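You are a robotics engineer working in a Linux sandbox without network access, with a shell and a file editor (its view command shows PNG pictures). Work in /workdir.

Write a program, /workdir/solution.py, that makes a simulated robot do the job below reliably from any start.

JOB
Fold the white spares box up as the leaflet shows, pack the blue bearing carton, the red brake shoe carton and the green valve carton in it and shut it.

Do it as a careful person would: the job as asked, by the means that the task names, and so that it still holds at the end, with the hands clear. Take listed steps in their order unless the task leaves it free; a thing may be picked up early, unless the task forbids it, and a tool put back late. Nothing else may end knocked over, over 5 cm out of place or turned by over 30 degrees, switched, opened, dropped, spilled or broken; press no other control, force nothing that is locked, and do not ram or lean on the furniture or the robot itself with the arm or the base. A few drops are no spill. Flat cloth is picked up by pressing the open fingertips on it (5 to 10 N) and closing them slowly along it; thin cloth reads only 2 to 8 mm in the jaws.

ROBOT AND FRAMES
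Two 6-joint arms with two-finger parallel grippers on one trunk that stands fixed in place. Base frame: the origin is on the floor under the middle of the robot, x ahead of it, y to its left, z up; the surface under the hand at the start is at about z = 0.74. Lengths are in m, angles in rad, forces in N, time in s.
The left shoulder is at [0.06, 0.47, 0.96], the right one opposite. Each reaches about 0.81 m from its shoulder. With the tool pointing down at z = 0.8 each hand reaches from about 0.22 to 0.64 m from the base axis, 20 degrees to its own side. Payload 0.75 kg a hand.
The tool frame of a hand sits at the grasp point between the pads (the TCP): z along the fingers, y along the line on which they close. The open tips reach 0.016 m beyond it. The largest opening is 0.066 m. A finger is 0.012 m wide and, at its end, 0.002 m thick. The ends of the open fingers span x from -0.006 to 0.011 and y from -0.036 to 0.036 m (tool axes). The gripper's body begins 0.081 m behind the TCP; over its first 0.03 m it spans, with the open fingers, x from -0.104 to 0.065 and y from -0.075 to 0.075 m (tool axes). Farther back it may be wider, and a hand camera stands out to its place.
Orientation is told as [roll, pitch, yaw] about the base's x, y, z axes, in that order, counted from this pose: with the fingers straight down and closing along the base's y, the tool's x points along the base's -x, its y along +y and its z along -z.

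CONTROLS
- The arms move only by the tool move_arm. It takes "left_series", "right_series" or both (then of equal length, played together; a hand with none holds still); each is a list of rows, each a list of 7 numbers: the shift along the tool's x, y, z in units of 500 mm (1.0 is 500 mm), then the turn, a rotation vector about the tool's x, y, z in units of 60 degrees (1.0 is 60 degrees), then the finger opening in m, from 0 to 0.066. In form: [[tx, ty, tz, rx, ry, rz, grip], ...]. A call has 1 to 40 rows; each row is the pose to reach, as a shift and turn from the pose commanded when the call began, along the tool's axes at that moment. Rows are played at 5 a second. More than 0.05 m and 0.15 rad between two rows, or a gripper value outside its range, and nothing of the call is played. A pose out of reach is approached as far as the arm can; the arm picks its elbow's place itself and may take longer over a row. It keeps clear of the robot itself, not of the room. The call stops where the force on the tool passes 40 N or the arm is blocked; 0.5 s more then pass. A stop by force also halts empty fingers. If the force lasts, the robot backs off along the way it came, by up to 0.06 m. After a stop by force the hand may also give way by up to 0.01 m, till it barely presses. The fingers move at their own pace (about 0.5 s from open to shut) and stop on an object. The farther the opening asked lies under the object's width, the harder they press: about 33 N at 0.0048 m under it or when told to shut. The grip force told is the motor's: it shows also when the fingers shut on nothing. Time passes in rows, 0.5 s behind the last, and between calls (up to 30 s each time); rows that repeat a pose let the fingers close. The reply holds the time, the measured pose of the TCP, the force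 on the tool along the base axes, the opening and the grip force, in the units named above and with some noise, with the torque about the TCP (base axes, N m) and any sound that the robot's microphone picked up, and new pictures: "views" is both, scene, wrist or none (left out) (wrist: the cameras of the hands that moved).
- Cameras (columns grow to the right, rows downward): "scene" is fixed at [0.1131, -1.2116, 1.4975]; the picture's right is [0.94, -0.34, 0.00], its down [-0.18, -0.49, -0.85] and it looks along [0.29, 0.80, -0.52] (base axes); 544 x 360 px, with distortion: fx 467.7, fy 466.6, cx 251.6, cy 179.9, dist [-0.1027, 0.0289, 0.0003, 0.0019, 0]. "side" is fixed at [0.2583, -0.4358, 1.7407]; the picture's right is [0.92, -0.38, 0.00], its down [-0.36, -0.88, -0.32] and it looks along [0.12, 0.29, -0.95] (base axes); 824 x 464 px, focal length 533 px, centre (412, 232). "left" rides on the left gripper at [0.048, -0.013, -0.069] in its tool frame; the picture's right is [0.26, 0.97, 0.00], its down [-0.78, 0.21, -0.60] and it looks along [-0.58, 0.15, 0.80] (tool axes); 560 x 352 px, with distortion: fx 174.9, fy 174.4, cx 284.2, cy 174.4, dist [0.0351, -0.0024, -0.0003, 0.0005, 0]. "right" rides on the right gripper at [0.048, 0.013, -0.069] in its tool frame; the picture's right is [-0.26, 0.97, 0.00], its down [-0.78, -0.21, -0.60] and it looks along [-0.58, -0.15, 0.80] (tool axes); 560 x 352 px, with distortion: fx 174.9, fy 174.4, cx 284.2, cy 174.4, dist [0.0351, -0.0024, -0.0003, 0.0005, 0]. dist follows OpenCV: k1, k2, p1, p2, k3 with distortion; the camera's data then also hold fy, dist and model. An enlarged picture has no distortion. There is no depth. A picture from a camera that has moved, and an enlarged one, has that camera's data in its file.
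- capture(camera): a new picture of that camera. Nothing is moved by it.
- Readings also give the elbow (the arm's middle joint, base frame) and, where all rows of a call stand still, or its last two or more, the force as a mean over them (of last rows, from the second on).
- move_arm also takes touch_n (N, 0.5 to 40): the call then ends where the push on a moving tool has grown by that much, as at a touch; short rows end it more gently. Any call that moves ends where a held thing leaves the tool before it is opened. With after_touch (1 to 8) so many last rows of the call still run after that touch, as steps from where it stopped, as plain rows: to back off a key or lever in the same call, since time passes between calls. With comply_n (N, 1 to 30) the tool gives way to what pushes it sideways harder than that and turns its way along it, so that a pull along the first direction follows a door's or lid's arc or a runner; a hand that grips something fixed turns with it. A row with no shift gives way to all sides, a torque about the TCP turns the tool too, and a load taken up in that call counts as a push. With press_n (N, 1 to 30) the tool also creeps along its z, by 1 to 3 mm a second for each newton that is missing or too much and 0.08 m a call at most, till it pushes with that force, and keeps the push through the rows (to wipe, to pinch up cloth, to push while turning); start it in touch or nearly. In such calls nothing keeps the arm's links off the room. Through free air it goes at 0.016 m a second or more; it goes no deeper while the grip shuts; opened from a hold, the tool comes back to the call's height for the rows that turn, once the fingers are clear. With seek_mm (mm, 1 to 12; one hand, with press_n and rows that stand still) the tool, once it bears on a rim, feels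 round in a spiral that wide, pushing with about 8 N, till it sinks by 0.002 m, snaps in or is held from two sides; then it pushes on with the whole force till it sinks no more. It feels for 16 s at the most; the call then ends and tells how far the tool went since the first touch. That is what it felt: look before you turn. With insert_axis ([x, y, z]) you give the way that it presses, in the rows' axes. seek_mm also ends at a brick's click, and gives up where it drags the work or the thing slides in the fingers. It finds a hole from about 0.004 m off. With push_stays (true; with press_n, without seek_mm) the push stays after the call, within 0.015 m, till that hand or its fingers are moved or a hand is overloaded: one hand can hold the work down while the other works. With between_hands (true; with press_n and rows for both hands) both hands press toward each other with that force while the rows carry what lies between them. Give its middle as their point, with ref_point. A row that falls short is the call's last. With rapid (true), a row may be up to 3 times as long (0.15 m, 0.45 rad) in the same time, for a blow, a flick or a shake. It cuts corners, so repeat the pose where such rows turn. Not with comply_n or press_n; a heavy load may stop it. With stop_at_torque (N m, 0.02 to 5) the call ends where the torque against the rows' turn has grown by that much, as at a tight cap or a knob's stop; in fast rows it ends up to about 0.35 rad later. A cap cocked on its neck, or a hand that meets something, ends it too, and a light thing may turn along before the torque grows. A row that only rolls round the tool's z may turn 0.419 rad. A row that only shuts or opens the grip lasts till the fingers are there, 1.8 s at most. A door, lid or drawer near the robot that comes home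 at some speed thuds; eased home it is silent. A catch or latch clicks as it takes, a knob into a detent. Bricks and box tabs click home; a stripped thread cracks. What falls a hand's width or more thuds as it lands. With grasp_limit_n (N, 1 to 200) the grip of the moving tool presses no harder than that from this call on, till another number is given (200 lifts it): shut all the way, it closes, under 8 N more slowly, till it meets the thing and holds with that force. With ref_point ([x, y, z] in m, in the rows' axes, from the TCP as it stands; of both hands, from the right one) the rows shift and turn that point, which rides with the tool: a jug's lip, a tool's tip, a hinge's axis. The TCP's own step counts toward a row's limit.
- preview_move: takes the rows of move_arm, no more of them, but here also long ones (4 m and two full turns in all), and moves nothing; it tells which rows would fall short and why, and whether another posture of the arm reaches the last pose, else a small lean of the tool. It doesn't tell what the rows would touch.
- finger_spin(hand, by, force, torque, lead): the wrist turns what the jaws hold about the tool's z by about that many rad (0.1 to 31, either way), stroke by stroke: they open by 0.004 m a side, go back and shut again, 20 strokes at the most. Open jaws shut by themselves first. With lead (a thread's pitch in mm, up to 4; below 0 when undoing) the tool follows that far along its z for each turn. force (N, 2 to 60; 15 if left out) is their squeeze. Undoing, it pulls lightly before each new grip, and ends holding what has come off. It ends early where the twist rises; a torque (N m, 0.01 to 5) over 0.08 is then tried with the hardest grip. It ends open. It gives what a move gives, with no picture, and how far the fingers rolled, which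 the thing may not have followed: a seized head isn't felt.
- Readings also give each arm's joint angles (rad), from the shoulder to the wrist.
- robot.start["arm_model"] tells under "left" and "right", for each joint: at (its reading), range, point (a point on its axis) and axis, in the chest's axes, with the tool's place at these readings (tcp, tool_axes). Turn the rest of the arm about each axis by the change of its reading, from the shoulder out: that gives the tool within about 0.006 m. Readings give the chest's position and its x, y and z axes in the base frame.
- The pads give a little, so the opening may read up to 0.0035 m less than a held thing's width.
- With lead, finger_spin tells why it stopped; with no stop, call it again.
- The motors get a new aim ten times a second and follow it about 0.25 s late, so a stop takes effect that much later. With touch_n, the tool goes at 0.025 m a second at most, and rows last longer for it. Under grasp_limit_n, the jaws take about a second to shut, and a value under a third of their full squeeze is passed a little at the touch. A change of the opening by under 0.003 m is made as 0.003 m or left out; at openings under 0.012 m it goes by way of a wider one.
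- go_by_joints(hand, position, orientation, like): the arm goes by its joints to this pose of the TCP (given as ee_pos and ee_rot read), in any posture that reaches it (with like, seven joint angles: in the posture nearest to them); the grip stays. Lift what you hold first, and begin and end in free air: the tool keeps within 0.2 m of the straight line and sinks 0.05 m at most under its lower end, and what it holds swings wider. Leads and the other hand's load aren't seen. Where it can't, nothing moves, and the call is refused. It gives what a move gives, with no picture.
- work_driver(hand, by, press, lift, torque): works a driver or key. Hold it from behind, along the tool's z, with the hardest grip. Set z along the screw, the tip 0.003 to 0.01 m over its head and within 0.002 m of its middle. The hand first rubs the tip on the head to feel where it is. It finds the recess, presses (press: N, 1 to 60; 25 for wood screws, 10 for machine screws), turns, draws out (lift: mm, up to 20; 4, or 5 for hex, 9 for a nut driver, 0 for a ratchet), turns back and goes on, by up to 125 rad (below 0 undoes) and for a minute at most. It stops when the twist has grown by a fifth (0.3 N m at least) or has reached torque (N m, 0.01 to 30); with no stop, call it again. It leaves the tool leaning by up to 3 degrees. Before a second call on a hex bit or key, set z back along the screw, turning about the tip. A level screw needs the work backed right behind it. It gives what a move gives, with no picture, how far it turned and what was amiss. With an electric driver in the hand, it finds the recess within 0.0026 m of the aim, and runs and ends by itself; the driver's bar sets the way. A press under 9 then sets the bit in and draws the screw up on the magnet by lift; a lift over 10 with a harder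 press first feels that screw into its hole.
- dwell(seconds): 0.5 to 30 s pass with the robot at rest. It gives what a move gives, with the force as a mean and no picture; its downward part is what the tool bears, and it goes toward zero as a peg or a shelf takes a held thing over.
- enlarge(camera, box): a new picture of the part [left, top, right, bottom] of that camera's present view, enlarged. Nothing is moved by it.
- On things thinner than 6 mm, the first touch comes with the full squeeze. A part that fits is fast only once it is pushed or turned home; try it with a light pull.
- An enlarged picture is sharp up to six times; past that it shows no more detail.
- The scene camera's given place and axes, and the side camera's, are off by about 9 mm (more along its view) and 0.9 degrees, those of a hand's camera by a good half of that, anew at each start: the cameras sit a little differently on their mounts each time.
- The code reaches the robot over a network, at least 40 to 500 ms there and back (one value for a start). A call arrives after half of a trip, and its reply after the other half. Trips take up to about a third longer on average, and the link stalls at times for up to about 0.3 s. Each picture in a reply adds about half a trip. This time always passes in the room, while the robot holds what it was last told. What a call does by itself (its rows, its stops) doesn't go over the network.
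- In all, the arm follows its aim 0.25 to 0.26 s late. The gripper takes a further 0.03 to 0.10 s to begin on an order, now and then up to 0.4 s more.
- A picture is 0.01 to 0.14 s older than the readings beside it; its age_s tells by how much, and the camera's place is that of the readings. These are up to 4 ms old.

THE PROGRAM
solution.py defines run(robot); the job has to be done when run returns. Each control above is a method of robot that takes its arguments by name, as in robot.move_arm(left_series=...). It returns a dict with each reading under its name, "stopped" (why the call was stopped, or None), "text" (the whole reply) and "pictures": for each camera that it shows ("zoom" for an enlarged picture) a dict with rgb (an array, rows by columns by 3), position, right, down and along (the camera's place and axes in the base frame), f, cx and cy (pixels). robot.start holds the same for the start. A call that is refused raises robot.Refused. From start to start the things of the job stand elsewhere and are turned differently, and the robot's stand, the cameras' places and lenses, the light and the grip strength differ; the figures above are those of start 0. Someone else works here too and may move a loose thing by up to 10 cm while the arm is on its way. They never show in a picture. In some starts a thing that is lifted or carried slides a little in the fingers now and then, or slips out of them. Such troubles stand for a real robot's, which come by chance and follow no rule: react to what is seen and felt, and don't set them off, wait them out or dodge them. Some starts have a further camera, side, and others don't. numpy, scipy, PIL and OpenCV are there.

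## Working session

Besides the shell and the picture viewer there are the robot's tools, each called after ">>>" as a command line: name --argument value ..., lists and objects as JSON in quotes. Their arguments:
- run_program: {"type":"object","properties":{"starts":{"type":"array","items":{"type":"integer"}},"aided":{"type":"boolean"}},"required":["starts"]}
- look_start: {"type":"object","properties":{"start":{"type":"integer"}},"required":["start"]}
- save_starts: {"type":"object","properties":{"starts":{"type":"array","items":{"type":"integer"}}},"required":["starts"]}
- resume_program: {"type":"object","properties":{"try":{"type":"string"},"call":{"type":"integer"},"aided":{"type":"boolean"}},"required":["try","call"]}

Start 0 reads:
time: 0.0
left_ee_pos: [0.3249, 0.1374, 1.0093]
left_ee_rot: [0.012, 0.01, -0.004]
left_wrist_force: [0.0, -0.4, -0.6]
left_torque: [-0.03, -0.01, -0.01]
left_opening: 0.0661
left_grasp_force: 0.1
left_joint angles: [0.897, 0.243, 0.0, 1.421, 0.002, 1.496, 0.894]
left_elbow: [0.141, 0.3681, 1.2372]
right_ee_pos: [0.3659, -0.1989, 1.014]
right_ee_rot: [-0.009, 0.012, 0.003]
right_wrist_force: [-0.2, 0.9, 1.3]
right_torque: [0.04, 0.01, -0.01]
right_opening: 0.0661
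right_grasp_force: 0.0
right_joint angles: [0.724, 0.183, 0.0, 1.489, 0.002, 1.485, 0.719]
right_elbow: [0.1451, -0.395, 1.244]
chest position: [-0.0001, -0.0001, 0.96]
chest axes: [[1.0, 0.0, 0.0], [0.0, 1.0, 0.0], [0.0, 0.0, 1.0]]
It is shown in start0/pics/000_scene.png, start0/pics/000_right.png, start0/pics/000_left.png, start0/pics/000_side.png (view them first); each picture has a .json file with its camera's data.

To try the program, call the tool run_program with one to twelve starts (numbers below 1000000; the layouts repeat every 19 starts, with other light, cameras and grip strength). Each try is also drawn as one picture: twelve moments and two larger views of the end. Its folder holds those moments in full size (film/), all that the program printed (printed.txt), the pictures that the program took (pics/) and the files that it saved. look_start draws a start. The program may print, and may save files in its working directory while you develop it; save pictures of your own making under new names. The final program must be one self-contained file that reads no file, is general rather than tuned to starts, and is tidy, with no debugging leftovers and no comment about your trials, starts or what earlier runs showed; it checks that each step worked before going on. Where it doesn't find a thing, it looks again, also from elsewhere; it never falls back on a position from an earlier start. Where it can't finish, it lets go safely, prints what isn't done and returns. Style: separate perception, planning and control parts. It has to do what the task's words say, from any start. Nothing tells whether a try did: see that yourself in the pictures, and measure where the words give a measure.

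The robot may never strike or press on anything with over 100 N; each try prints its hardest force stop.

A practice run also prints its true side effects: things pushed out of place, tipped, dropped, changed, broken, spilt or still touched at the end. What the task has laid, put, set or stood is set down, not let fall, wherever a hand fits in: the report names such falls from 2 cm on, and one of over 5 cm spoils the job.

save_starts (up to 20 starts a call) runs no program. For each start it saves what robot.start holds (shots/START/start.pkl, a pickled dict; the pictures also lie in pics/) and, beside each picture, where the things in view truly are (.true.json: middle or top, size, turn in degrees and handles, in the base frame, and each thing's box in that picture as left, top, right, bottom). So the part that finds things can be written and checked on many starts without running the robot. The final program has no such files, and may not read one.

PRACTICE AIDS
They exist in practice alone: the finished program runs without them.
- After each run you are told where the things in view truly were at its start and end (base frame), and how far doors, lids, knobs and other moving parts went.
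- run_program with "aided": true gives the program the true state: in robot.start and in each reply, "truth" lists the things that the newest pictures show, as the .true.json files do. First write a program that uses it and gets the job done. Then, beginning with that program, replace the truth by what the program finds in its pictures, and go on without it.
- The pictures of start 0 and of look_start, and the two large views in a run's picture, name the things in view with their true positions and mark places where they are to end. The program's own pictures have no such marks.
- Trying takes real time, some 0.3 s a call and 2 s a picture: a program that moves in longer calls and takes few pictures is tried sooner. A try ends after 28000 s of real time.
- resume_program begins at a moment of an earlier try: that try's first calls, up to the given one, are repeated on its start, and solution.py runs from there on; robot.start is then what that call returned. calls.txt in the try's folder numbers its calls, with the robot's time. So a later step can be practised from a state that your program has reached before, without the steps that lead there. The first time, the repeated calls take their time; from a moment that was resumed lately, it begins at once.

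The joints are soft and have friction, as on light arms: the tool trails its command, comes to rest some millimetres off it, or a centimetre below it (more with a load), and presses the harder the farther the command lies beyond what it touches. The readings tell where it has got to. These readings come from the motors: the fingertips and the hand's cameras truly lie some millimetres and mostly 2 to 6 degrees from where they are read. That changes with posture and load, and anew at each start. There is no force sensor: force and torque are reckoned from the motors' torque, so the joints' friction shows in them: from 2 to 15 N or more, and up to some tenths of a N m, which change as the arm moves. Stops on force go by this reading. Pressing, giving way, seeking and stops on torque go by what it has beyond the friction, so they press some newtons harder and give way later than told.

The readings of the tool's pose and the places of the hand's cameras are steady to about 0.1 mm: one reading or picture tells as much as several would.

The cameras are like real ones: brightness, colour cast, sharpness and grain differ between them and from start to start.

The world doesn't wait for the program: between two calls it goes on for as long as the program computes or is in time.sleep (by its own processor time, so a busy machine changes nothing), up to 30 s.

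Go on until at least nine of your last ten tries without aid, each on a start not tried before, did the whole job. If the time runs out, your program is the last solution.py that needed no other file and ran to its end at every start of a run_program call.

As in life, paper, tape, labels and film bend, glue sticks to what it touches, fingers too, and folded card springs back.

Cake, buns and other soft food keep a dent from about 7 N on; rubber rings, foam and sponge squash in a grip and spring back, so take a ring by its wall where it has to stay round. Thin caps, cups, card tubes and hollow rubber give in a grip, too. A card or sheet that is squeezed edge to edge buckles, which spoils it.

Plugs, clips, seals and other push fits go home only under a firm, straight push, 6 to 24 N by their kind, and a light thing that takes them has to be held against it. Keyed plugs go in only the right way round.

```bash
cd /workdir; ls -laR . | head -60; cat start0/pics/*.json; nproc; free -g; python3 -V
```

```text
.:
total 16
drwxr-xr-x  4 agent agent 4096 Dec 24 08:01 .
drwxr-xr-x 22 root  root  4096 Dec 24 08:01 ..
drwxr-xr-x  2 agent agent 4096 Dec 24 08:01 pics
drwxr-xr-x  3 agent agent 4096 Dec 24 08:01 start0

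./pics:
total 8
drwxr-xr-x 2 agent agent 4096 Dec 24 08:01 .
drwxr-xr-x 4 agent agent 4096 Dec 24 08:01 ..

./start0:
total 12
drwxr-xr-x 3 agent agent 4096 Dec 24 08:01 .
drwxr-xr-x 4 agent agent 4096 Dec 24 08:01 ..
drwxr-xr-x 2 agent agent 4096 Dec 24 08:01 pics

./start0/pics:
total 1360
drwxr-xr-x 2 agent agent   4096 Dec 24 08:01 .
drwxr-xr-x 3 agent agent   4096 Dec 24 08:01 ..
-rw-r--r-- 1 agent agent    275 Jan  1  1970 000_left.json
-rw-r--r-- 1 agent agent 305516 Jan  1  1970 000_left.png
-rw-r--r-- 1 agent agent    280 Jan  1  1970 000_right.json
-rw-r--r-- 1 agent agent 284155 Jan  1  1970 000_right.png
-rw-r--r-- 1 agent agent    277 Jan  1  1970 000_scene.json
-rw-r--r-- 1 agent agent 283188 Jan  1  1970 000_scene.png
-rw-r--r-- 1 agent agent    199 Jan  1  1970 000_side.json
-rw-r--r-- 1 agent agent 484371 Jan  1  1970 000_side.png
{"position": [0.278, 0.1257, 1.0782], "right": [-0.2531, 0.9673, 0.0167], "down": [0.7825, 0.1945, 0.5915], "along": [0.569, 0.1627, -0.8061], "f": 174.9, "cx": 284.2, "cy": 174.4, "fy": 174.4, "dist": [0.0351, -0.0024, -0.0003, 0.0005, 0], "model": "radial", "age_s": 0.109}{"position": [0.3187, -0.1859, 1.0845], "right": [0.2522, 0.9676, -0.0098], "down": [0.7835, -0.1983, 0.5889], "along": [0.5679, -0.1563, -0.8081], "f": 174.9, "cx": 284.2, "cy": 174.4, "fy": 174.4, "dist": [0.0351, -0.0024, -0.0003, 0.0005, 0], "model": "radial", "age_s": 0.107}{"position": [0.1131, -1.2116, 1.4975], "right": [0.9414, -0.3374, 0.0], "down": [-0.1759, -0.4908, -0.8533], "along": [0.2879, 0.8033, -0.5214], "f": 467.7, "cx": 251.6, "cy": 179.9, "fy": 466.6, "dist": [-0.1027, 0.0289, 0.0003, 0.0019, 0], "model": "radial", "age_s": 0.101}{"position": [0.2583, -0.4358, 1.7407], "right": [0.9233, -0.3841, 0.0], "down": [-0.3641, -0.8753, -0.3181],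 "along": [0.1222, 0.2937, -0.9481], "f": 532.9, "cx": 412.0, "cy": 232.0, "age_s": 0.111}2
               total        used        free      shared  buff/cache   available
Mem:               3           0           3           0           0           3
Swap:              0           0           0
Python 3.13.15
```

View /workdir/start0/pics/000_scene.png

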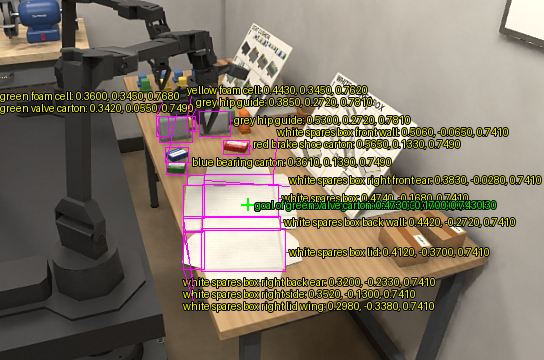

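View /workdir/start0/pics/000_side.png

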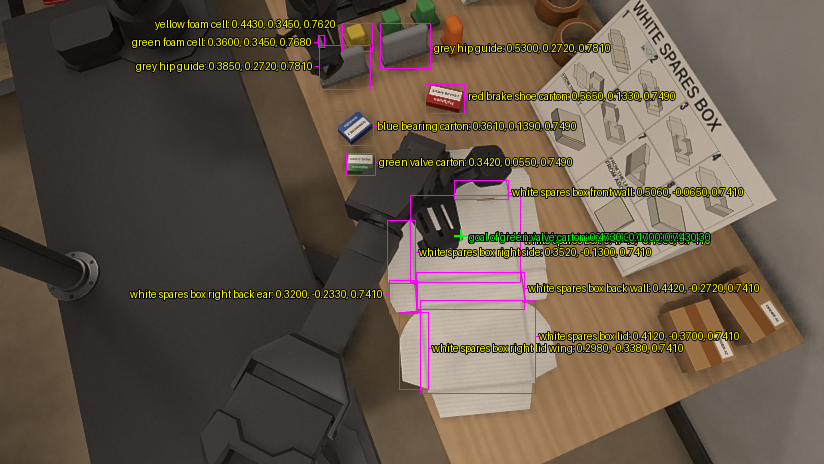

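View /workdir/start0/pics/000_left.png

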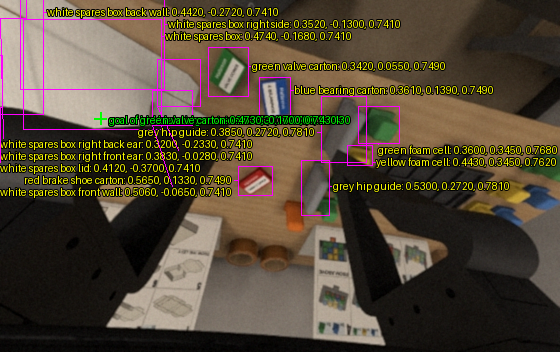

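View /workdir/start0/pics/000_right.png

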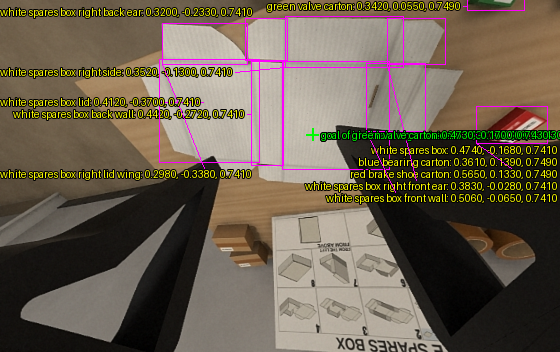

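>>> save_starts --starts '[0,1,2,3,4,5,6,7,8,9,10,11,12,13,14,15,16,17,18]'

```text
shots/0: start.pkl, pics/000_scene.true.json, pics/000_right.true.json, pics/000_left.true.json, pics/000_side.true.json
shots/1: start.pkl, pics/000_scene.true.json, pics/000_right.true.json, pics/000_left.true.json, pics/000_side.true.json
shots/2: start.pkl, pics/000_scene.true.json, pics/000_right.true.json, pics/000_left.true.json, pics/000_side.true.json
shots/3: start.pkl, pics/000_scene.true.json, pics/000_right.true.json, pics/000_left.true.json, pics/000_side.true.json
shots/4: start.pkl, pics/000_scene.true.json, pics/000_right.true.json, pics/000_left.true.json, pics/000_side.true.json
shots/5: start.pkl, pics/000_scene.true.json, pics/000_right.true.json, pics/000_left.true.json, pics/000_side.true.json
shots/6: start.pkl, pics/000_scene.true.json, pics/000_right.true.json, pics/000_left.true.json, pics/000_side.true.json
shots/7: start.pkl, pics/000_scene.true.json, pics/000_right.true.json, pics/000_left.true.json, pics/000_side.true.json
shots/8: start.pkl, pics/000_scene.true.json, pics/000_right.true.json, pics/000_left.true.json, pics/000_side.true.json
shots/9: start.pkl, pics/000_scene.true.json, pics/000_right.true.json, pics/000_left.true.json, pics/000_side.true.json
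shots/10: start.pkl, pics/000_scene.true.json, pics/000_right.true.json, pics/000_left.true.json, pics/000_side.true.json
shots/11: start.pkl, pics/000_scene.true.json, pics/000_right.true.json, pics/000_left.true.json, pics/000_side.true.json
shots/12: start.pkl, pics/000_scene.true.json, pics/000_right.true.json, pics/000_left.true.json, pics/000_side.true.json
shots/13: start.pkl, pics/000_scene.true.json, pics/000_right.true.json, pics/000_left.true.json, pics/000_side.true.json
shots/14: start.pkl, pics/000_scene.true.json, pics/000_right.true.json, pics/000_left.true.json, pics/000_side.true.json
shots/15: start.pkl, pics/000_scene.true.json, pics/000_right.true.json, pics/000_left.true.json, pics/000_side.true.json
shots/16: start.pkl, pics/000_scene.true.json, pics/000_right.true.json, pics/000_left.true.json, pics/000_side.true.json
shots/17: start.pkl, pics/000_scene.true.json, pics/000_right.true.json, pics/000_left.true.json, pics/000_side.true.json
shots/18: start.pkl, pics/000_scene.true.json, pics/000_right.true.json, pics/000_left.true.json, pics/000_side.true.json
```

```bash
cd /workdir; cat > solution.py <<'E'
import numpy as np
from PIL import Image
def run(robot):
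    print(robot.start.keys())
    print(robot.start['text'])
    print(robot.start['arm_model'])
    print(robot.start.get('truth'))
    def z(cam,box,name):
        r=robot.enlarge(camera=cam,box=box)
        p=r['pictures']['zoom']
        print(name,p['rgb'].shape,{k:v for k,v in p.items() if k!='rgb'})
        Image.fromarray(p['rgb']).save(name+'.png')
    z('side',[520,0,790,280],'leaf')
    z('side',[520,0,660,140],'leaf1')
    z('side',[600,80,790,280],'leaf2')
    z('right',[265,205,445,350],'leaf3')
    z('scene',[170,150,310,290],'blank')
    z('side',[370,140,570,430],'blank2')
    z('right',[140,10,470,200],'blank3')
E
```

```text
(no output)
```

>>> run_program --starts '[0]' --aided true

```text
start 0: the program ran to its end; ended at 5 s after 7 calls; force stops 0; side effects: none; picture: runs/002_start0/film.png
truly, at the start (base frame, m): white spares box middle [0.474, -0.168, 0.741], turned 163.0 degrees; blue bearing carton middle [0.361, 0.139, 0.749], turned 21.0 degrees; white spares box inside top [0.473, -0.17, 0.743], turned 163.0 degrees; red brake shoe carton middle [0.565, 0.133, 0.749], turned 143.0 degrees; green valve carton middle [0.342, 0.055, 0.749], turned 156.0 degrees; grey hip guide middle [0.385, 0.272, 0.781], turned -90.0 degrees; white spares box right back ear middle [0.32, -0.233, 0.741], turned to 0.0 degrees (shut 90.0, open 0.0); white spares box right side middle [0.352, -0.13, 0.741], turned to 0.0 degrees (shut 90.0, open 0.0); white spares box back wall middle [0.442, -0.272, 0.741], turned to -0.0 degrees (shut 90.0, open 0.0); white spares box right lid wing middle [0.298, -0.338, 0.741], turned to 0.0 degrees (shut 90.0, open 0.0); white spares box right front ear middle [0.383, -0.028, 0.741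], turned to -0.0 degrees (shut 90.0, open 0.0); white spares box lid middle [0.412, -0.37, 0.741], turned to 0.0 degrees (shut 90.0, open 0.0); green foam cell middle [0.36, 0.345, 0.768], turned -88.0 degrees; white spares box front wall middle [0.506, -0.065, 0.741], turned to -0.0 degrees (shut 90.0, open 0.0); grey hip guide middle [0.53, 0.272, 0.781], turned -90.0 degrees; yellow foam cell middle [0.443, 0.345, 0.762], turned -88.0 degrees
truly, at the end (base frame, m): white spares box middle [0.474, -0.168, 0.741], turned 163.0 degrees; blue bearing carton middle [0.361, 0.139, 0.749], turned 21.0 degrees; white spares box inside top [0.473, -0.17, 0.743], turned 163.0 degrees; red brake shoe carton middle [0.565, 0.133, 0.749], turned 143.0 degrees; green valve carton middle [0.342, 0.055, 0.749], turned 156.0 degrees; grey hip guide middle [0.385, 0.272, 0.781], turned -90.0 degrees; white spares box right back ear middle [0.32, -0.233, 0.741], turned to 0.0 degrees (shut 90.0, open 0.0); white spares box right side middle [0.352, -0.13, 0.741], turned to 0.0 degrees (shut 90.0, open 0.0); white spares box back wall middle [0.442, -0.272, 0.741], turned to -0.0 degrees (shut 90.0, open 0.0); white spares box right lid wing middle [0.298, -0.338, 0.741], turned to 0.0 degrees (shut 90.0, open 0.0); white spares box right front ear middle [0.383, -0.028, 0.741], turned to -0.0 degrees (shut 90.0, open 0.0); white spares box lid middle [0.412, -0.37, 0.741], turned to 0.0 degrees (shut 90.0, open 0.0); green foam cell middle [0.36, 0.345, 0.768], turned -88.0 degrees; white spares box front wall middle [0.506, -0.065, 0.741], turned to -0.0 degrees (shut 90.0, open 0.0); grey hip guide middle [0.53, 0.272, 0.781], turned -90.0 degrees; yellow foam cell middle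 [0.443, 0.345, 0.762], turned -88.0 degrees
truly, parts that move: white spares box right back ear turns from 90 (shut) to 0 (open) degrees: 0 at the start, 0 to 0 on the way, 0 at the end; white spares box right side turns from 90 (shut) to 0 (open) degrees: 0 at the start, 0 to 0 on the way, 0 at the end; white spares box back wall turns from 90 (shut) to 0 (open) degrees: -0 at the start, -0 to -0 on the way, -0 at the end; white spares box right lid wing turns from 90 (shut) to 0 (open) degrees: 0 at the start, 0 to 0 on the way, 0 at the end; white spares box right front ear turns from 90 (shut) to 0 (open) degrees: -0 at the start, -0 to -0 on the way, -0 at the end; white spares box lid turns from 90 (shut) to 0 (open) degrees: 0 at the start, 0 to 0 on the way, 0 at the end; white spares box front wall turns from 90 (shut) to 0 (open) degrees: -0 at the start, -0 to -0 on the way, -0 at the end
 'pivot': [0.434, -0.297, 0.741], 'now': 0.0, 'shut_open': [90.0, 0.0]}, {'name': 'green foam cell', 'centre': [0.36, 0.345, 0.768], 'size': [0.052, 0.052, 0.056], 'yaw': -88.0, 'tilt': 0, 'foot_top_z': [0.74, 0.796]}, {'name': 'white spares box front wall', 'centre': [0.506, -0.065, 0.741], 'moves': 'turns', 'axis': [0.96, -0.3, 0.0], 'pivot': [0.498, -0.09, 0.741], 'now': -0.0, 'shut_open': [90.0, 0.0]}, {'name': 'grey hip guide', 'centre': [0.53, 0.272, 0.781], 'size': [0.024, 0.11, 0.082], 'yaw': -90.0, 'tilt': 0, 'foot_top_z': [0.74, 0.822]}, {'name': 'yellow foam cell', 'centre': [0.443, 0.345, 0.762], 'size': [0.052, 0.052, 0.044], 'yaw': -88.0, 'tilt': 0, 'foot_top_z': [0.74, 0.784]}]
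leaf (464, 824, 3) {'position': array([ 0.2583, -0.4358,  1.7407]), 'right': array([ 0.9233, -0.3841,  0.    ]), 'down': array([-0.3641, -0.8753, -0.3181]), 'along': array([ 0.1222,  0.2937, -0.9481]), 'f': 883.1, 'cx': 141.3, 'cy': 384.5, 'age_s': 0.099}
leaf1 (464, 824, 3) {'position': array([ 0.2583, -0.4358,  1.7407]), 'right': array([ 0.9233, -0.3841,  0.    ]), 'down': array([-0.3641, -0.8753, -0.3181]), 'along': array([ 0.1222,  0.2937, -0.9481]), 'f': 1766.3, 'cx': -177.9, 'cy': 768.9, 'age_s': 0.1}
leaf2 (464, 824, 3) {'position': array([ 0.2583, -0.4358,  1.7407]), 'right': array([ 0.9233, -0.3841,  0.    ]), 'down': array([-0.3641, -0.8753, -0.3181]), 'along': array([ 0.1222,  0.2937, -0.9481]), 'f': 1236.4, 'cx': -131.8, 'cy': 352.6, 'age_s': 0.11}
leaf3 (350, 560, 3) {'position': array([ 0.3187, -0.1859,  1.0844]), 'right': array([ 0.2523,  0.9676, -0.0098]), 'down': array([ 0.7835, -0.1984,  0.5888]), 'along': array([ 0.5678, -0.1563, -0.8082]), 'f': 434.2, 'cx': 109.7, 'cy': -74.3, 'age_s': 0.1}
blank (358, 544, 3) {'position': array([ 0.1131, -1.2116,  1.4975]), 'right': array([ 0.9414, -0.3374,  0.    ]), 'down': array([-0.1759, -0.4908, -0.8533]), 'along': array([ 0.2879,  0.8033, -0.5214]), 'f': 1184.3, 'cx': 301.9, 'cy': 76.1, 'age_s': 0.12}
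blank2 (464, 824, 3) {'position': array([ 0.2583, -0.4358,  1.7407]), 'right': array([ 0.9233, -0.3841,  0.    ]), 'down': array([-0.3641, -0.8753, -0.3181]), 'along': array([ 0.1222,  0.2937, -0.9481]), 'f': 852.7, 'cx': 319.2, 'cy': 147.2, 'age_s': 0.094}
blank3 (350, 560, 3) {'position': array([ 0.3187, -0.1859,  1.0844]), 'right': array([ 0.2524,  0.9675, -0.0097]), 'down': array([ 0.7835, -0.1985,  0.5887]), 'along': array([ 0.5677, -0.1563, -0.8082]), 'f': 305.5, 'cx': 246.6, 'cy': 292.5, 'age_s': 0.103}
```

```bash
cd /workdir; ls -R runs/002_start0; cat runs/002_start0/printed.txt | cut -c1-9000; cat runs/002_start0/calls.txt
```

```text
runs/002_start0:
blank.png
blank2.png
blank3.png
calls.txt
film
film.png
leaf.png
leaf1.png
leaf2.png
leaf3.png
pics
printed.txt
solution.py

runs/002_start0/film:
00_0s.png
01_0s.png
02_0s.png
03_0s.png
04_0s.png
05_0s.png
06_5s.png
07_5s.png
08_5s.png
09_5s.png
10_5s.png
11_5s.png

runs/002_start0/pics:
000_left.json
000_left.png
000_right.json
000_right.png
000_scene.json
000_scene.png
000_side.json
000_side.png
001_zoom.json
001_zoom.png
002_zoom.json
002_zoom.png
003_zoom.json
003_zoom.png
004_zoom.json
004_zoom.png
005_zoom.json
005_zoom.png
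006_zoom.json
006_zoom.png
007_zoom.json
007_zoom.png
dict_keys(['stopped', 'text', 'time', 'left_ee_pos', 'left_ee_rot', 'left_wrist_force', 'left_torque', 'left_opening', 'left_grasp_force', 'left_joint angles', 'left_elbow', 'right_ee_pos', 'right_ee_rot', 'right_wrist_force', 'right_torque', 'right_opening', 'right_grasp_force', 'right_joint angles', 'right_elbow', 'chest position', 'chest axes', 'truth', 'pictures', 'arm_model'])
time: 0.0
left_ee_pos: [0.3249, 0.1374, 1.0093]
left_ee_rot: [0.012, 0.01, -0.004]
left_wrist_force: [0.0, -0.4, -0.6]
left_torque: [-0.03, -0.01, -0.01]
left_opening: 0.0661
left_grasp_force: 0.1
left_joint angles: [0.897, 0.243, 0.0, 1.421, 0.002, 1.496, 0.894]
left_elbow: [0.141, 0.3681, 1.2372]
right_ee_pos: [0.3659, -0.1989, 1.014]
right_ee_rot: [-0.009, 0.012, 0.003]
right_wrist_force: [-0.2, 0.9, 1.3]
right_torque: [0.04, 0.01, -0.01]
right_opening: 0.0661
right_grasp_force: 0.0
right_joint angles: [0.724, 0.183, 0.0, 1.489, 0.002, 1.485, 0.719]
right_elbow: [0.1451, -0.395, 1.244]
chest position: [-0.0001, -0.0001, 0.96]
chest axes: [[1.0, 0.0, 0.0], [0.0, 1.0, 0.0], [0.0, 0.0, 1.0]]
{'left': {'at': [0.89762, 0.24278, 0.0, 1.42105, 0.00122, 1.4954, 0.89343], 'range': [[-3.05433, 3.05433], [-1.81514, 1.22173], [0.0, 0.0], [0.03491, 3.10669], [-3.05433, 3.05433], [-1.8326, 2.19911], [-3.05433, 3.05433]], 'point': [[0.06, 0.47, -0.048], [0.06, 0.47, 0.0], [0.06, 0.47, 0.0], [0.141, 0.3684, 0.2769], [0.2652, 0.2127, 0.2583], [0.3273, 0.1349, 0.249], [0.326, 0.1362, 0.1443]], 'axis': [[0.0, 0.0, -1.0], [0.7818, 0.6235, 0.0], [0.0, 0.0, 0.0], [0.7818, 0.6235, 0.0], [-0.6208, 0.7784, 0.0929], [0.7818, 0.6236, -0.0012], [0.0119, -0.013, 0.9998]], 'slides': [False, False, False, False, False, False, False], 'tcp': [0.325, 0.1375, 0.0493], 'tool_axes':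 [[-0.9999, 0.0032, 0.0111], [0.0033, 0.9999, 0.0129], [-0.0111, 0.013, -0.9999]]}, 'right': {'at': [0.72379, 0.18361, 0.0, 1.48859, 0.00244, 1.48528, 0.7189], 'range': [[-3.05433, 3.05433], [-1.81514, 1.22173], [0.0, 0.0], [0.03491, 3.10669], [-3.05433, 3.05433], [-1.8326, 2.19911], [-3.05433, 3.05433]], 'point': [[0.06, -0.47, -0.048], [0.06, -0.47, 0.0], [0.06, -0.47, 0.0], [0.1449, -0.3949, 0.2841], [0.294, -0.2632, 0.2638], [0.3686, -0.1973, 0.2537], [0.3671, -0.1982, 0.149]], 'axis': [[0.0, 0.0, 1.0], [-0.6622, 0.7493, 0.0], [0.0, 0.0, 0.0], [-0.6622, 0.7493, 0.0], [0.7455, 0.6588, -0.1013], [-0.662, 0.7495, 0.0025], [-0.0136, -0.0087, -0.9999]], 'slides': [False, False, False, False, False, False, False], 'tcp': [0.3659, -0.199, 0.054], 'tool_axes': [[-0.9999, -0.0037, 0.0128], [-0.0039, 1.0, -0.0087], [-0.0128, -0.0087, -0.9999]]}}
[{'name': 'white spares box', 'centre': [0.474, -0.168, 0.741], 'size': [0.203, 0.163, 0.003], 'yaw': 163.0, 'tilt': 0, 'foot_top_z': [0.74, 0.743]}, {'name': 'blue bearing carton', 'centre': [0.361, 0.139, 0.749], 'size': [0.06, 0.045, 0.018], 'yaw': 21.0, 'tilt': 0, 'foot_top_z': [0.74, 0.758]}, {'name': 'white spares box inside', 'top': [0.473, -0.17, 0.743], 'size': [0.176, 0.126], 'yaw': 163.0}, {'name': 'red brake shoe carton', 'centre': [0.565, 0.133, 0.749], 'size': [0.075, 0.045, 0.018], 'yaw': 143.0, 'tilt': 0, 'foot_top_z': [0.74, 0.758]}, {'name': 'green valve carton', 'centre': [0.342, 0.055, 0.749], 'size': [0.055, 0.04, 0.018], 'yaw': 156.0, 'tilt': 0, 'foot_top_z': [0.74, 0.758]}, {'name': 'grey hip guide', 'centre': [0.385, 0.272, 0.781], 'size': [0.024, 0.11, 0.082], 'yaw': -90.0, 'tilt': 0, 'foot_top_z': [0.74, 0.822]}, {'name': 'white spares box right back ear', 'centre': [0.32, -0.233, 0.741], 'handles': [[0.317, -0.256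, 0.741]], 'moves': 'turns', 'axis': [-0.96, 0.3, 0.0], 'pivot': [0.328, -0.205, 0.741], 'now': 0.0, 'shut_open': [90.0, 0.0]}, {'name': 'white spares box right side', 'centre': [0.352, -0.13, 0.741], 'moves': 'turns', 'axis': [0.3, 0.96, 0.0], 'pivot': [0.377, -0.138, 0.741], 'now': 0.0, 'shut_open': [90.0, 0.0]}, {'name': 'white spares box back wall', 'centre': [0.442, -0.272, 0.741], 'moves': 'turns', 'axis': [-0.96, 0.3, 0.0], 'pivot': [0.45, -0.246, 0.741], 'now': -0.0, 'shut_open': [90.0, 0.0]}, {'name': 'white spares box right lid wing', 'centre': [0.298, -0.338, 0.741], 'handles': [[0.279, -0.346, 0.741]], 'moves': 'turns', 'axis': [0.3, 0.96, 0.0], 'pivot': [0.319, -0.341, 0.741], 'now': 0.0, 'shut_open': [90.0, 0.0]}, {'name': 'white spares box right front ear', 'centre': [0.383, -0.028, 0.741], 'handles': [[0.394, -0.007, 0.741]], 'moves': 'turns', 'axis': [0.96, -0.3, 0.0], 'pivot': [0.374, -0.055, 0.741], 'now': -0.0, 'shut_open': [90.0, 0.0]}, {'name': 'white spares box lid', 'centre': [0.412, -0.37, 0.741], 'moves': 'turns', 'axis': [-0.96, 0.3, 0.0], 'pivot': [0.434, -0.297, 0.741], 'now': 0.0, 'shut_open': [90.0, 0.0]}, {'name': 'green foam cell', 'centre': [0.36, 0.345, 0.768], 'size': [0.052, 0.052, 0.056], 'yaw': -88.0, 'tilt': 0, 'foot_top_z': [0.74, 0.796]}, {'name': 'white spares box front wall', 'centre': [0.506, -0.065, 0.741], 'moves': 'turns', 'axis': [0.96, -0.3, 0.0], 'pivot': [0.498, -0.09, 0.741], 'now': -0.0, 'shut_open': [90.0, 0.0]}, {'name': 'grey hip guide', 'centre': [0.53, 0.272, 0.781], 'size': [0.024, 0.11, 0.082], 'yaw': -90.0, 'tilt': 0, 'foot_top_z': [0.74, 0.822]}, {'name': 'yellow foam cell', 'centre': [0.443, 0.345, 0.762], 'size': [0.052, 0.052, 0.044], 'yaw': -88.0, 'tilt': 0, 'foot_top_z': [0.74, 0.784]}]
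leaf (464, 824, 3) {'position': array([ 0.2583, -0.4358,  1.7407]), 'right': array([ 0.9233, -0.3841,  0.    ]), 'down': array([-0.3641, -0.8753, -0.3181]), 'along': array([ 0.1222,  0.2937, -0.9481]), 'f': 883.1, 'cx': 141.3, 'cy': 384.5, 'age_s': 0.099}
leaf1 (464, 824, 3) {'position': array([ 0.2583, -0.4358,  1.7407]), 'right': array([ 0.9233, -0.3841,  0.    ]), 'down': array([-0.3641, -0.8753, -0.3181]), 'along': array([ 0.1222,  0.2937, -0.9481]), 'f': 1766.3, 'cx': -177.9, 'cy': 768.9, 'age_s': 0.1}
leaf2 (464, 824, 3) {'position': array([ 0.2583, -0.4358,  1.7407]), 'right': array([ 0.9233, -0.3841,  0.    ]), 'down': array([-0.3641, -0.8753, -0.3181]), 'along': array([ 0.1222,  0.2937, -0.9481]), 'f': 1236.4, 'cx': -131.8, 'cy': 352.6, 'age_s': 0.11}
leaf3 (350, 560, 3) {'position': array([ 0.3187, -0.1859,  1.0844]), 'right': array([ 0.2523,  0.9676, -0.0098]), 'down': array([ 0.7835, -0.1984,  0.5888]), 'along': array([ 0.5678, -0.1563, -0.8082]), 'f': 434.2, 'cx': 109.7, 'cy': -74.3, 'age_s': 0.1}
blank (358, 544, 3) {'position': array([ 0.1131, -1.2116,  1.4975]), 'right': array([ 0.9414, -0.3374,  0.    ]), 'down': array([-0.1759, -0.4908, -0.8533]), 'along': array([ 0.2879,  0.8033, -0.5214]), 'f': 1184.3, 'cx': 301.9, 'cy': 76.1, 'age_s': 0.12}
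blank2 (464, 824, 3) {'position': array([ 0.2583, -0.4358,  1.7407]), 'right': array([ 0.9233, -0.3841,  0.    ]), 'down': array([-0.3641, -0.8753, -0.3181]), 'along': array([ 0.1222,  0.2937, -0.9481]), 'f': 852.7, 'cx': 319.2, 'cy': 147.2, 'age_s': 0.094}
blank3 (350, 560, 3) {'position': array([ 0.3187, -0.1859,  1.0844]), 'right': array([ 0.2524,  0.9675, -0.0097]), 'down': array([ 0.7835, -0.1985,  0.5887]), 'along': array([ 0.5677, -0.1563, -0.8082]), 'f': 305.5, 'cx': 246.6, 'cy': 292.5, 'age_s': 0.103}
1 0.2 s enlarge
2 1.1 s enlarge
3 1.9 s enlarge
4 2.7 s enlarge
5 3.4 s enlarge
6 4.0 s enlarge
7 4.8 s enlarge
```

View /workdir/runs/002_start0/leaf.png

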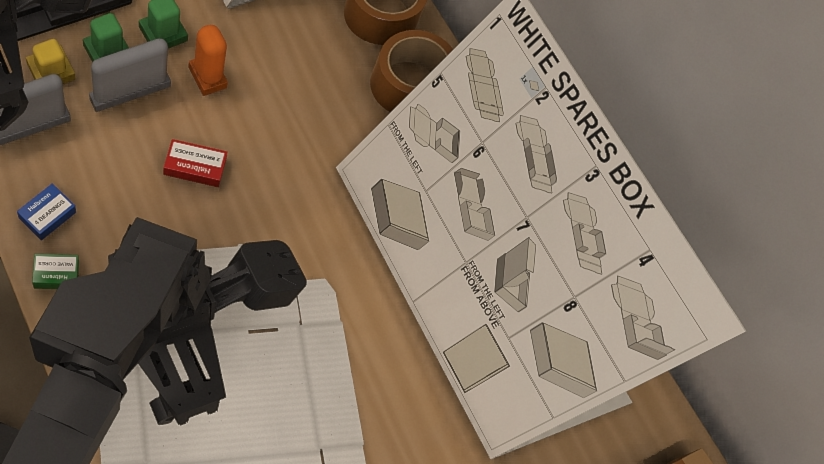

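View /workdir/runs/002_start0/film.png

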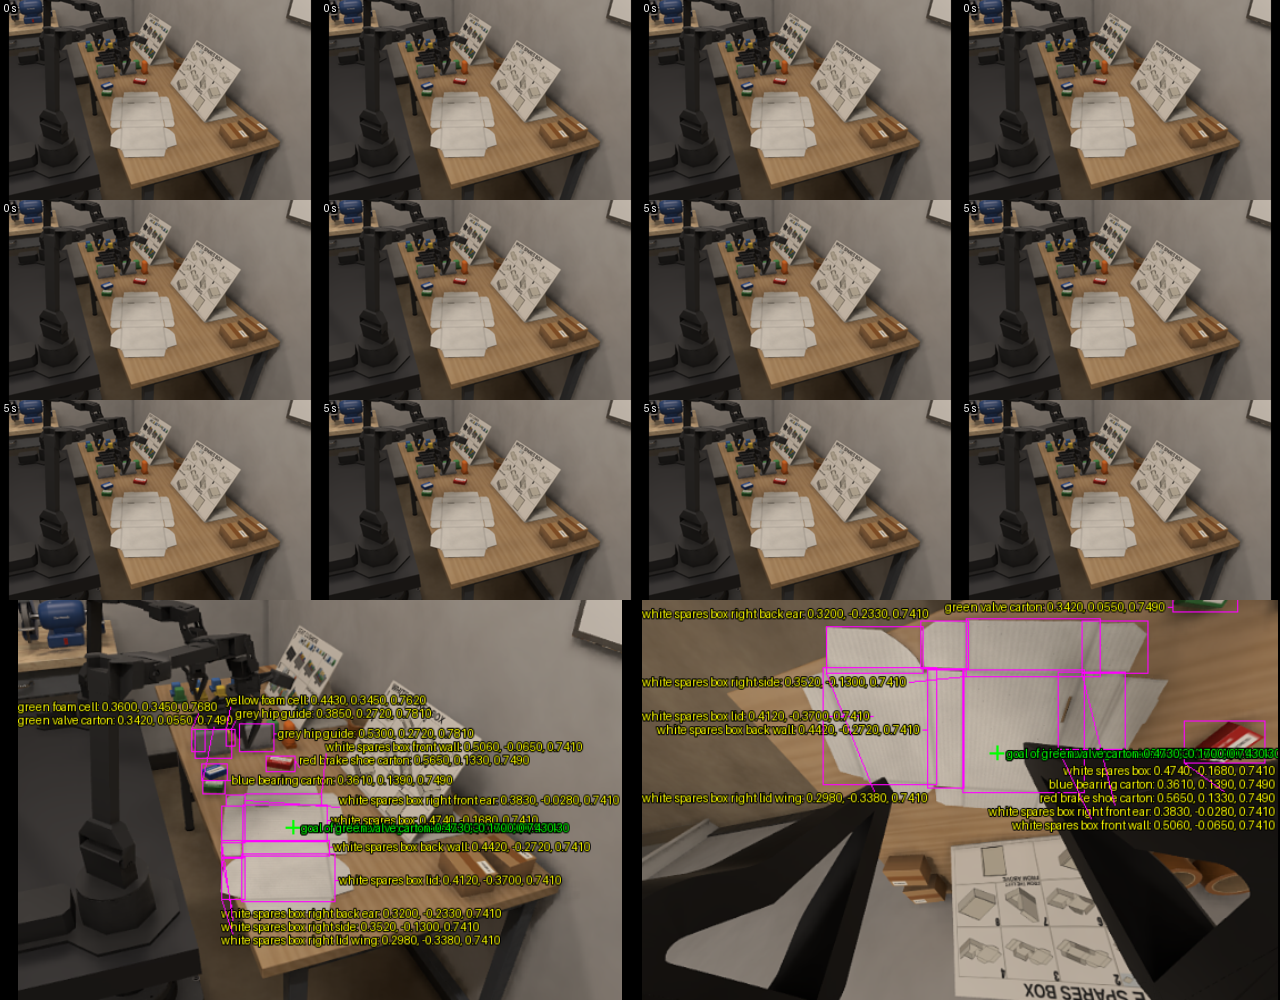

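```bash
cd /workdir; cat > solution.py <<'E'
import numpy as np
from PIL import Image
def run(robot):
    def z(cam,box,name):
        r=robot.enlarge(camera=cam,box=box)
        p=r['pictures']['zoom']
        Image.fromarray(p['rgb']).save(name+'.png')
        return r
    pts={1:(490,80),2:(538,152),3:(583,232),4:(640,315),5:(432,132),6:(475,203),7:(515,275),8:(565,358),9:(400,213),10:(476,357)}
    for k,(u,v) in pts.items():
        x=(u-141.3)/883.1*532.9+412; y=(v-384.5)/883.1*532.9+232
        z('side',[x-50,y-32,x+50,y+32],'p%d'%k)
    rows=[[0.02*i,0.05*i*0-0.06*i,-0.02*i,0,0,0,0.066] for i in range(1,11)]
    r=robot.move_arm(right_series=rows,views='both')
    print(r['text'])
    r=z('side',[370,140,570,430],'blank2')
    r=z('side',[380,140,560,240],'blank3')
    print(r.get('truth'))
    r=z('side',[380,230,560,330],'blank4')
    print(r.get('truth'))
    r=z('side',[380,320,560,420],'blank5')
    print(r.get('truth'))
E
```

```text
(no output)
```

>>> run_program --starts '[0]' --aided true

```text
start 0: the program ran to its end; ended at 15 s after 15 calls; force stops 0; side effects: none; picture: runs/003_start0/film.png
truly, at the start (base frame, m): white spares box middle [0.474, -0.168, 0.741], turned 163.0 degrees; blue bearing carton middle [0.361, 0.139, 0.749], turned 21.0 degrees; white spares box inside top [0.473, -0.17, 0.743], turned 163.0 degrees; red brake shoe carton middle [0.565, 0.133, 0.749], turned 143.0 degrees; green valve carton middle [0.342, 0.055, 0.749], turned 156.0 degrees; grey hip guide middle [0.385, 0.272, 0.781], turned -90.0 degrees; white spares box right back ear middle [0.32, -0.233, 0.741], turned to 0.0 degrees (shut 90.0, open 0.0); white spares box right side middle [0.352, -0.13, 0.741], turned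 to 0.0 degrees (shut 90.0, open 0.0); white spares box back wall middle [0.442, -0.272, 0.741], turned to -0.0 degrees (shut 90.0, open 0.0); white spares box right lid wing middle [0.298, -0.338, 0.741], turned to 0.0 degrees (shut 90.0, open 0.0); white spares box right front ear middle [0.383, -0.028, 0.741], turned to -0.0 degrees (shut 90.0, open 0.0); white spares box lid middle [0.412, -0.37, 0.741], turned to 0.0 degrees (shut 90.0, open 0.0); green foam cell middle [0.36, 0.345, 0.768], turned -88.0 degrees; white spares box front wall middle [0.506, -0.065, 0.741], turned to -0.0 degrees (shut 90.0, open 0.0); grey hip guide middle [0.53, 0.272, 0.781], turned -90.0 degrees; yellow foam cell middle [0.443, 0.345, 0.762], turned -88.0 degrees
truly, at the end (base frame, m): white spares box middle [0.474, -0.168, 0.741], turned 163.0 degrees; blue bearing carton middle [0.361, 0.139, 0.749], turned 21.0 degrees; white spares box inside top [0.473, -0.17, 0.743], turned 163.0 degrees; red brake shoe carton middle [0.565, 0.133, 0.749], turned 143.0 degrees; green valve carton middle [0.342, 0.055, 0.749], turned 156.0 degrees; grey hip guide middle [0.385, 0.272, 0.781], turned -90.0 degrees; white spares box right front ear middle [0.383, -0.028, 0.741], turned to -0.0 degrees (shut 90.0, open 0.0); green foam cell middle [0.36, 0.345, 0.768], turned -88.0 degrees; grey hip guide middle [0.53, 0.272, 0.781], turned -90.0 degrees; yellow foam cell middle [0.443, 0.345, 0.762], turned -88.0 degrees; white spares box inner wall middle [0.523, -0.008, 0.741], turned to -0.0 degrees (shut 90.0, open 0.0); white spares box wall top middle [0.515, -0.036, 0.741], turned to -0.0 degrees (shut 90.0, open 0.0); white spares box right side middle [0.352, -0.13, 0.741],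 turned to 0.0 degrees (shut 90.0, open 0.0); green foam cell middle [0.526, 0.345, 0.768], turned -87.0 degrees; white spares box front wall middle [0.506, -0.065, 0.741], turned to -0.0 degrees (shut 90.0, open 0.0); white spares box lid flap middle [0.382, -0.464, 0.741], turned to 0.0 degrees (shut 90.0, open 0.0)
truly, parts that move: white spares box right back ear turns from 90 (shut) to 0 (open) degrees: 0 at the start, 0 to 0 on the way, 0 at the end; white spares box right side turns from 90 (shut) to 0 (open) degrees: 0 at the start, 0 to 0 on the way, 0 at the end; white spares box back wall turns from 90 (shut) to 0 (open) degrees: -0 at the start, -0 to -0 on the way, -0 at the end; white spares box right lid wing turns from 90 (shut) to 0 (open) degrees: 0 at the start, 0 to 0 on the way, 0 at the end; white spares box right front ear turns from 90 (shut) to 0 (open) degrees: -0 at the start, -0 to -0 on the way, -0 at the end; white spares box lid turns from 90 (shut) to 0 (open) degrees: 0 at the start, 0 to 0 on the way, 0 at the end; white spares box front wall turns from 90 (shut) to 0 (open) degrees: -0 at the start, -0 to -0 on the way, -0 at the end; white spares box inner wall turns from 90 (shut) to 0 (open) degrees: -0 at the start, -0 to -0 on the way, -0 at the end
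0.361, 0.139, 0.749], 'size': [0.06, 0.045, 0.018], 'yaw': 21.0, 'tilt': 0, 'foot_top_z': [0.74, 0.758]}, {'name': 'white spares box inside', 'top': [0.473, -0.17, 0.743], 'size': [0.176, 0.126], 'yaw': 163.0}, {'name': 'red brake shoe carton', 'centre': [0.565, 0.133, 0.749], 'size': [0.075, 0.045, 0.018], 'yaw': 143.0, 'tilt': 0, 'foot_top_z': [0.74, 0.758]}, {'name': 'green valve carton', 'centre': [0.342, 0.055, 0.749], 'size': [0.055, 0.04, 0.018], 'yaw': 156.0, 'tilt': 0, 'foot_top_z': [0.74, 0.758]}, {'name': 'grey hip guide', 'centre': [0.385, 0.272, 0.781], 'size': [0.024, 0.11, 0.082], 'yaw': -90.0, 'tilt': 0, 'foot_top_z': [0.74, 0.822]}, {'name': 'white spares box right front ear', 'centre': [0.383, -0.028, 0.741], 'handles': [[0.394, -0.007, 0.741]], 'moves': 'turns', 'axis': [0.96, -0.3, 0.0], 'pivot': [0.374, -0.055, 0.741], 'now': -0.0, 'shut_open': [90.0, 0.0]}, {'name': 'green foam cell', 'centre': [0.36, 0.345, 0.768], 'size': [0.052, 0.052, 0.056], 'yaw': -88.0, 'tilt': 0, 'foot_top_z': [0.74, 0.796]}, {'name': 'grey hip guide', 'centre': [0.53, 0.272, 0.781], 'size': [0.024, 0.11, 0.082], 'yaw': -90.0, 'tilt': 0, 'foot_top_z': [0.74, 0.822]}, {'name': 'yellow foam cell', 'centre': [0.443, 0.345, 0.762], 'size': [0.052, 0.052, 0.044], 'yaw': -88.0, 'tilt': 0, 'foot_top_z': [0.74, 0.784]}, {'name': 'white spares box inner wall', 'centre': [0.523, -0.008, 0.741], 'handles': [[0.529, 0.009, 0.741]], 'moves': 'turns', 'axis': [0.96, -0.3, 0.0], 'pivot': [0.516, -0.033, 0.741], 'now': -0.0, 'shut_open': [90.0, 0.0]}, {'name': 'white spares box wall top', 'centre': [0.515, -0.036, 0.741], 'moves': 'turns', 'axis': [0.96, -0.3, 0.0], 'pivot': [0.514, -0.04, 0.741], 'now': -0.0, 'shut_open': [90.0, 0.0]}, {'name': 'white spares box right side', 'centre': [0.352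, -0.13, 0.741], 'moves': 'turns', 'axis': [0.3, 0.96, 0.0], 'pivot': [0.377, -0.138, 0.741], 'now': 0.0, 'shut_open': [90.0, 0.0]}, {'name': 'green foam cell', 'centre': [0.526, 0.345, 0.768], 'size': [0.052, 0.052, 0.056], 'yaw': -87.0, 'tilt': 0, 'foot_top_z': [0.74, 0.796]}, {'name': 'white spares box front wall', 'centre': [0.506, -0.065, 0.741], 'moves': 'turns', 'axis': [0.96, -0.3, 0.0], 'pivot': [0.498, -0.09, 0.741], 'now': -0.0, 'shut_open': [90.0, 0.0]}, {'name': 'white spares box lid flap', 'centre': [0.382, -0.464, 0.741], 'handles': [[0.378, -0.478, 0.741]], 'moves': 'turns', 'axis': [-0.96, 0.3, 0.0], 'pivot': [0.389, -0.443, 0.741], 'now': 0.0, 'shut_open': [90.0, 0.0]}]
```

```bash
cd /workdir; mkdir -p tools v; cat > tools/mont.py <<'E'
import sys
from PIL import Image, ImageDraw
def mont(files,out,cols=2,w=None,label=True,rot=0):
    ims=[Image.open(f).convert('RGB') if isinstance(f,str) else f for f in files]
    if rot: ims=[i.rotate(rot,expand=False) for i in ims]
    if w: ims=[i.resize((w,int(i.height*w/i.width)),Image.LANCZOS) for i in ims]
    W=max(i.width for i in ims);H=max(i.height for i in ims)
    rows=(len(ims)+cols-1)//cols
    M=Image.new('RGB',(W*cols,H*rows))
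    for k,i in enumerate(ims):
        if label and isinstance(files[k],str):
            d=ImageDraw.Draw(i); s='/'.join(files[k].split('/')[-3:]).replace('pics/','').replace('.png','')
            d.rectangle([0,0,6*len(s)+4,12],fill=(0,0,0)); d.text((2,0),s,fill=(255,255,0))
        M.paste(i,((k%cols)*W,(k//cols)*H))
    M.save(out)
if __name__=='__main__':
    mont(sys.argv[4:],sys.argv[1],int(sys.argv[2]),int(sys.argv[3]) or None)
E
python3 - <<'E'
import sys; sys.path.insert(0,'tools')
from mont import *
ims=[Image.open('runs/003_start0/p%d.png'%k).rotate(57,Image.BICUBIC).crop((142,0,682,464)) for k in range(1,11)]
mont(ims[:4],'v/a.png',2); mont(ims[4:],'v/b.png',3)
E
```

```text
(no output)
```

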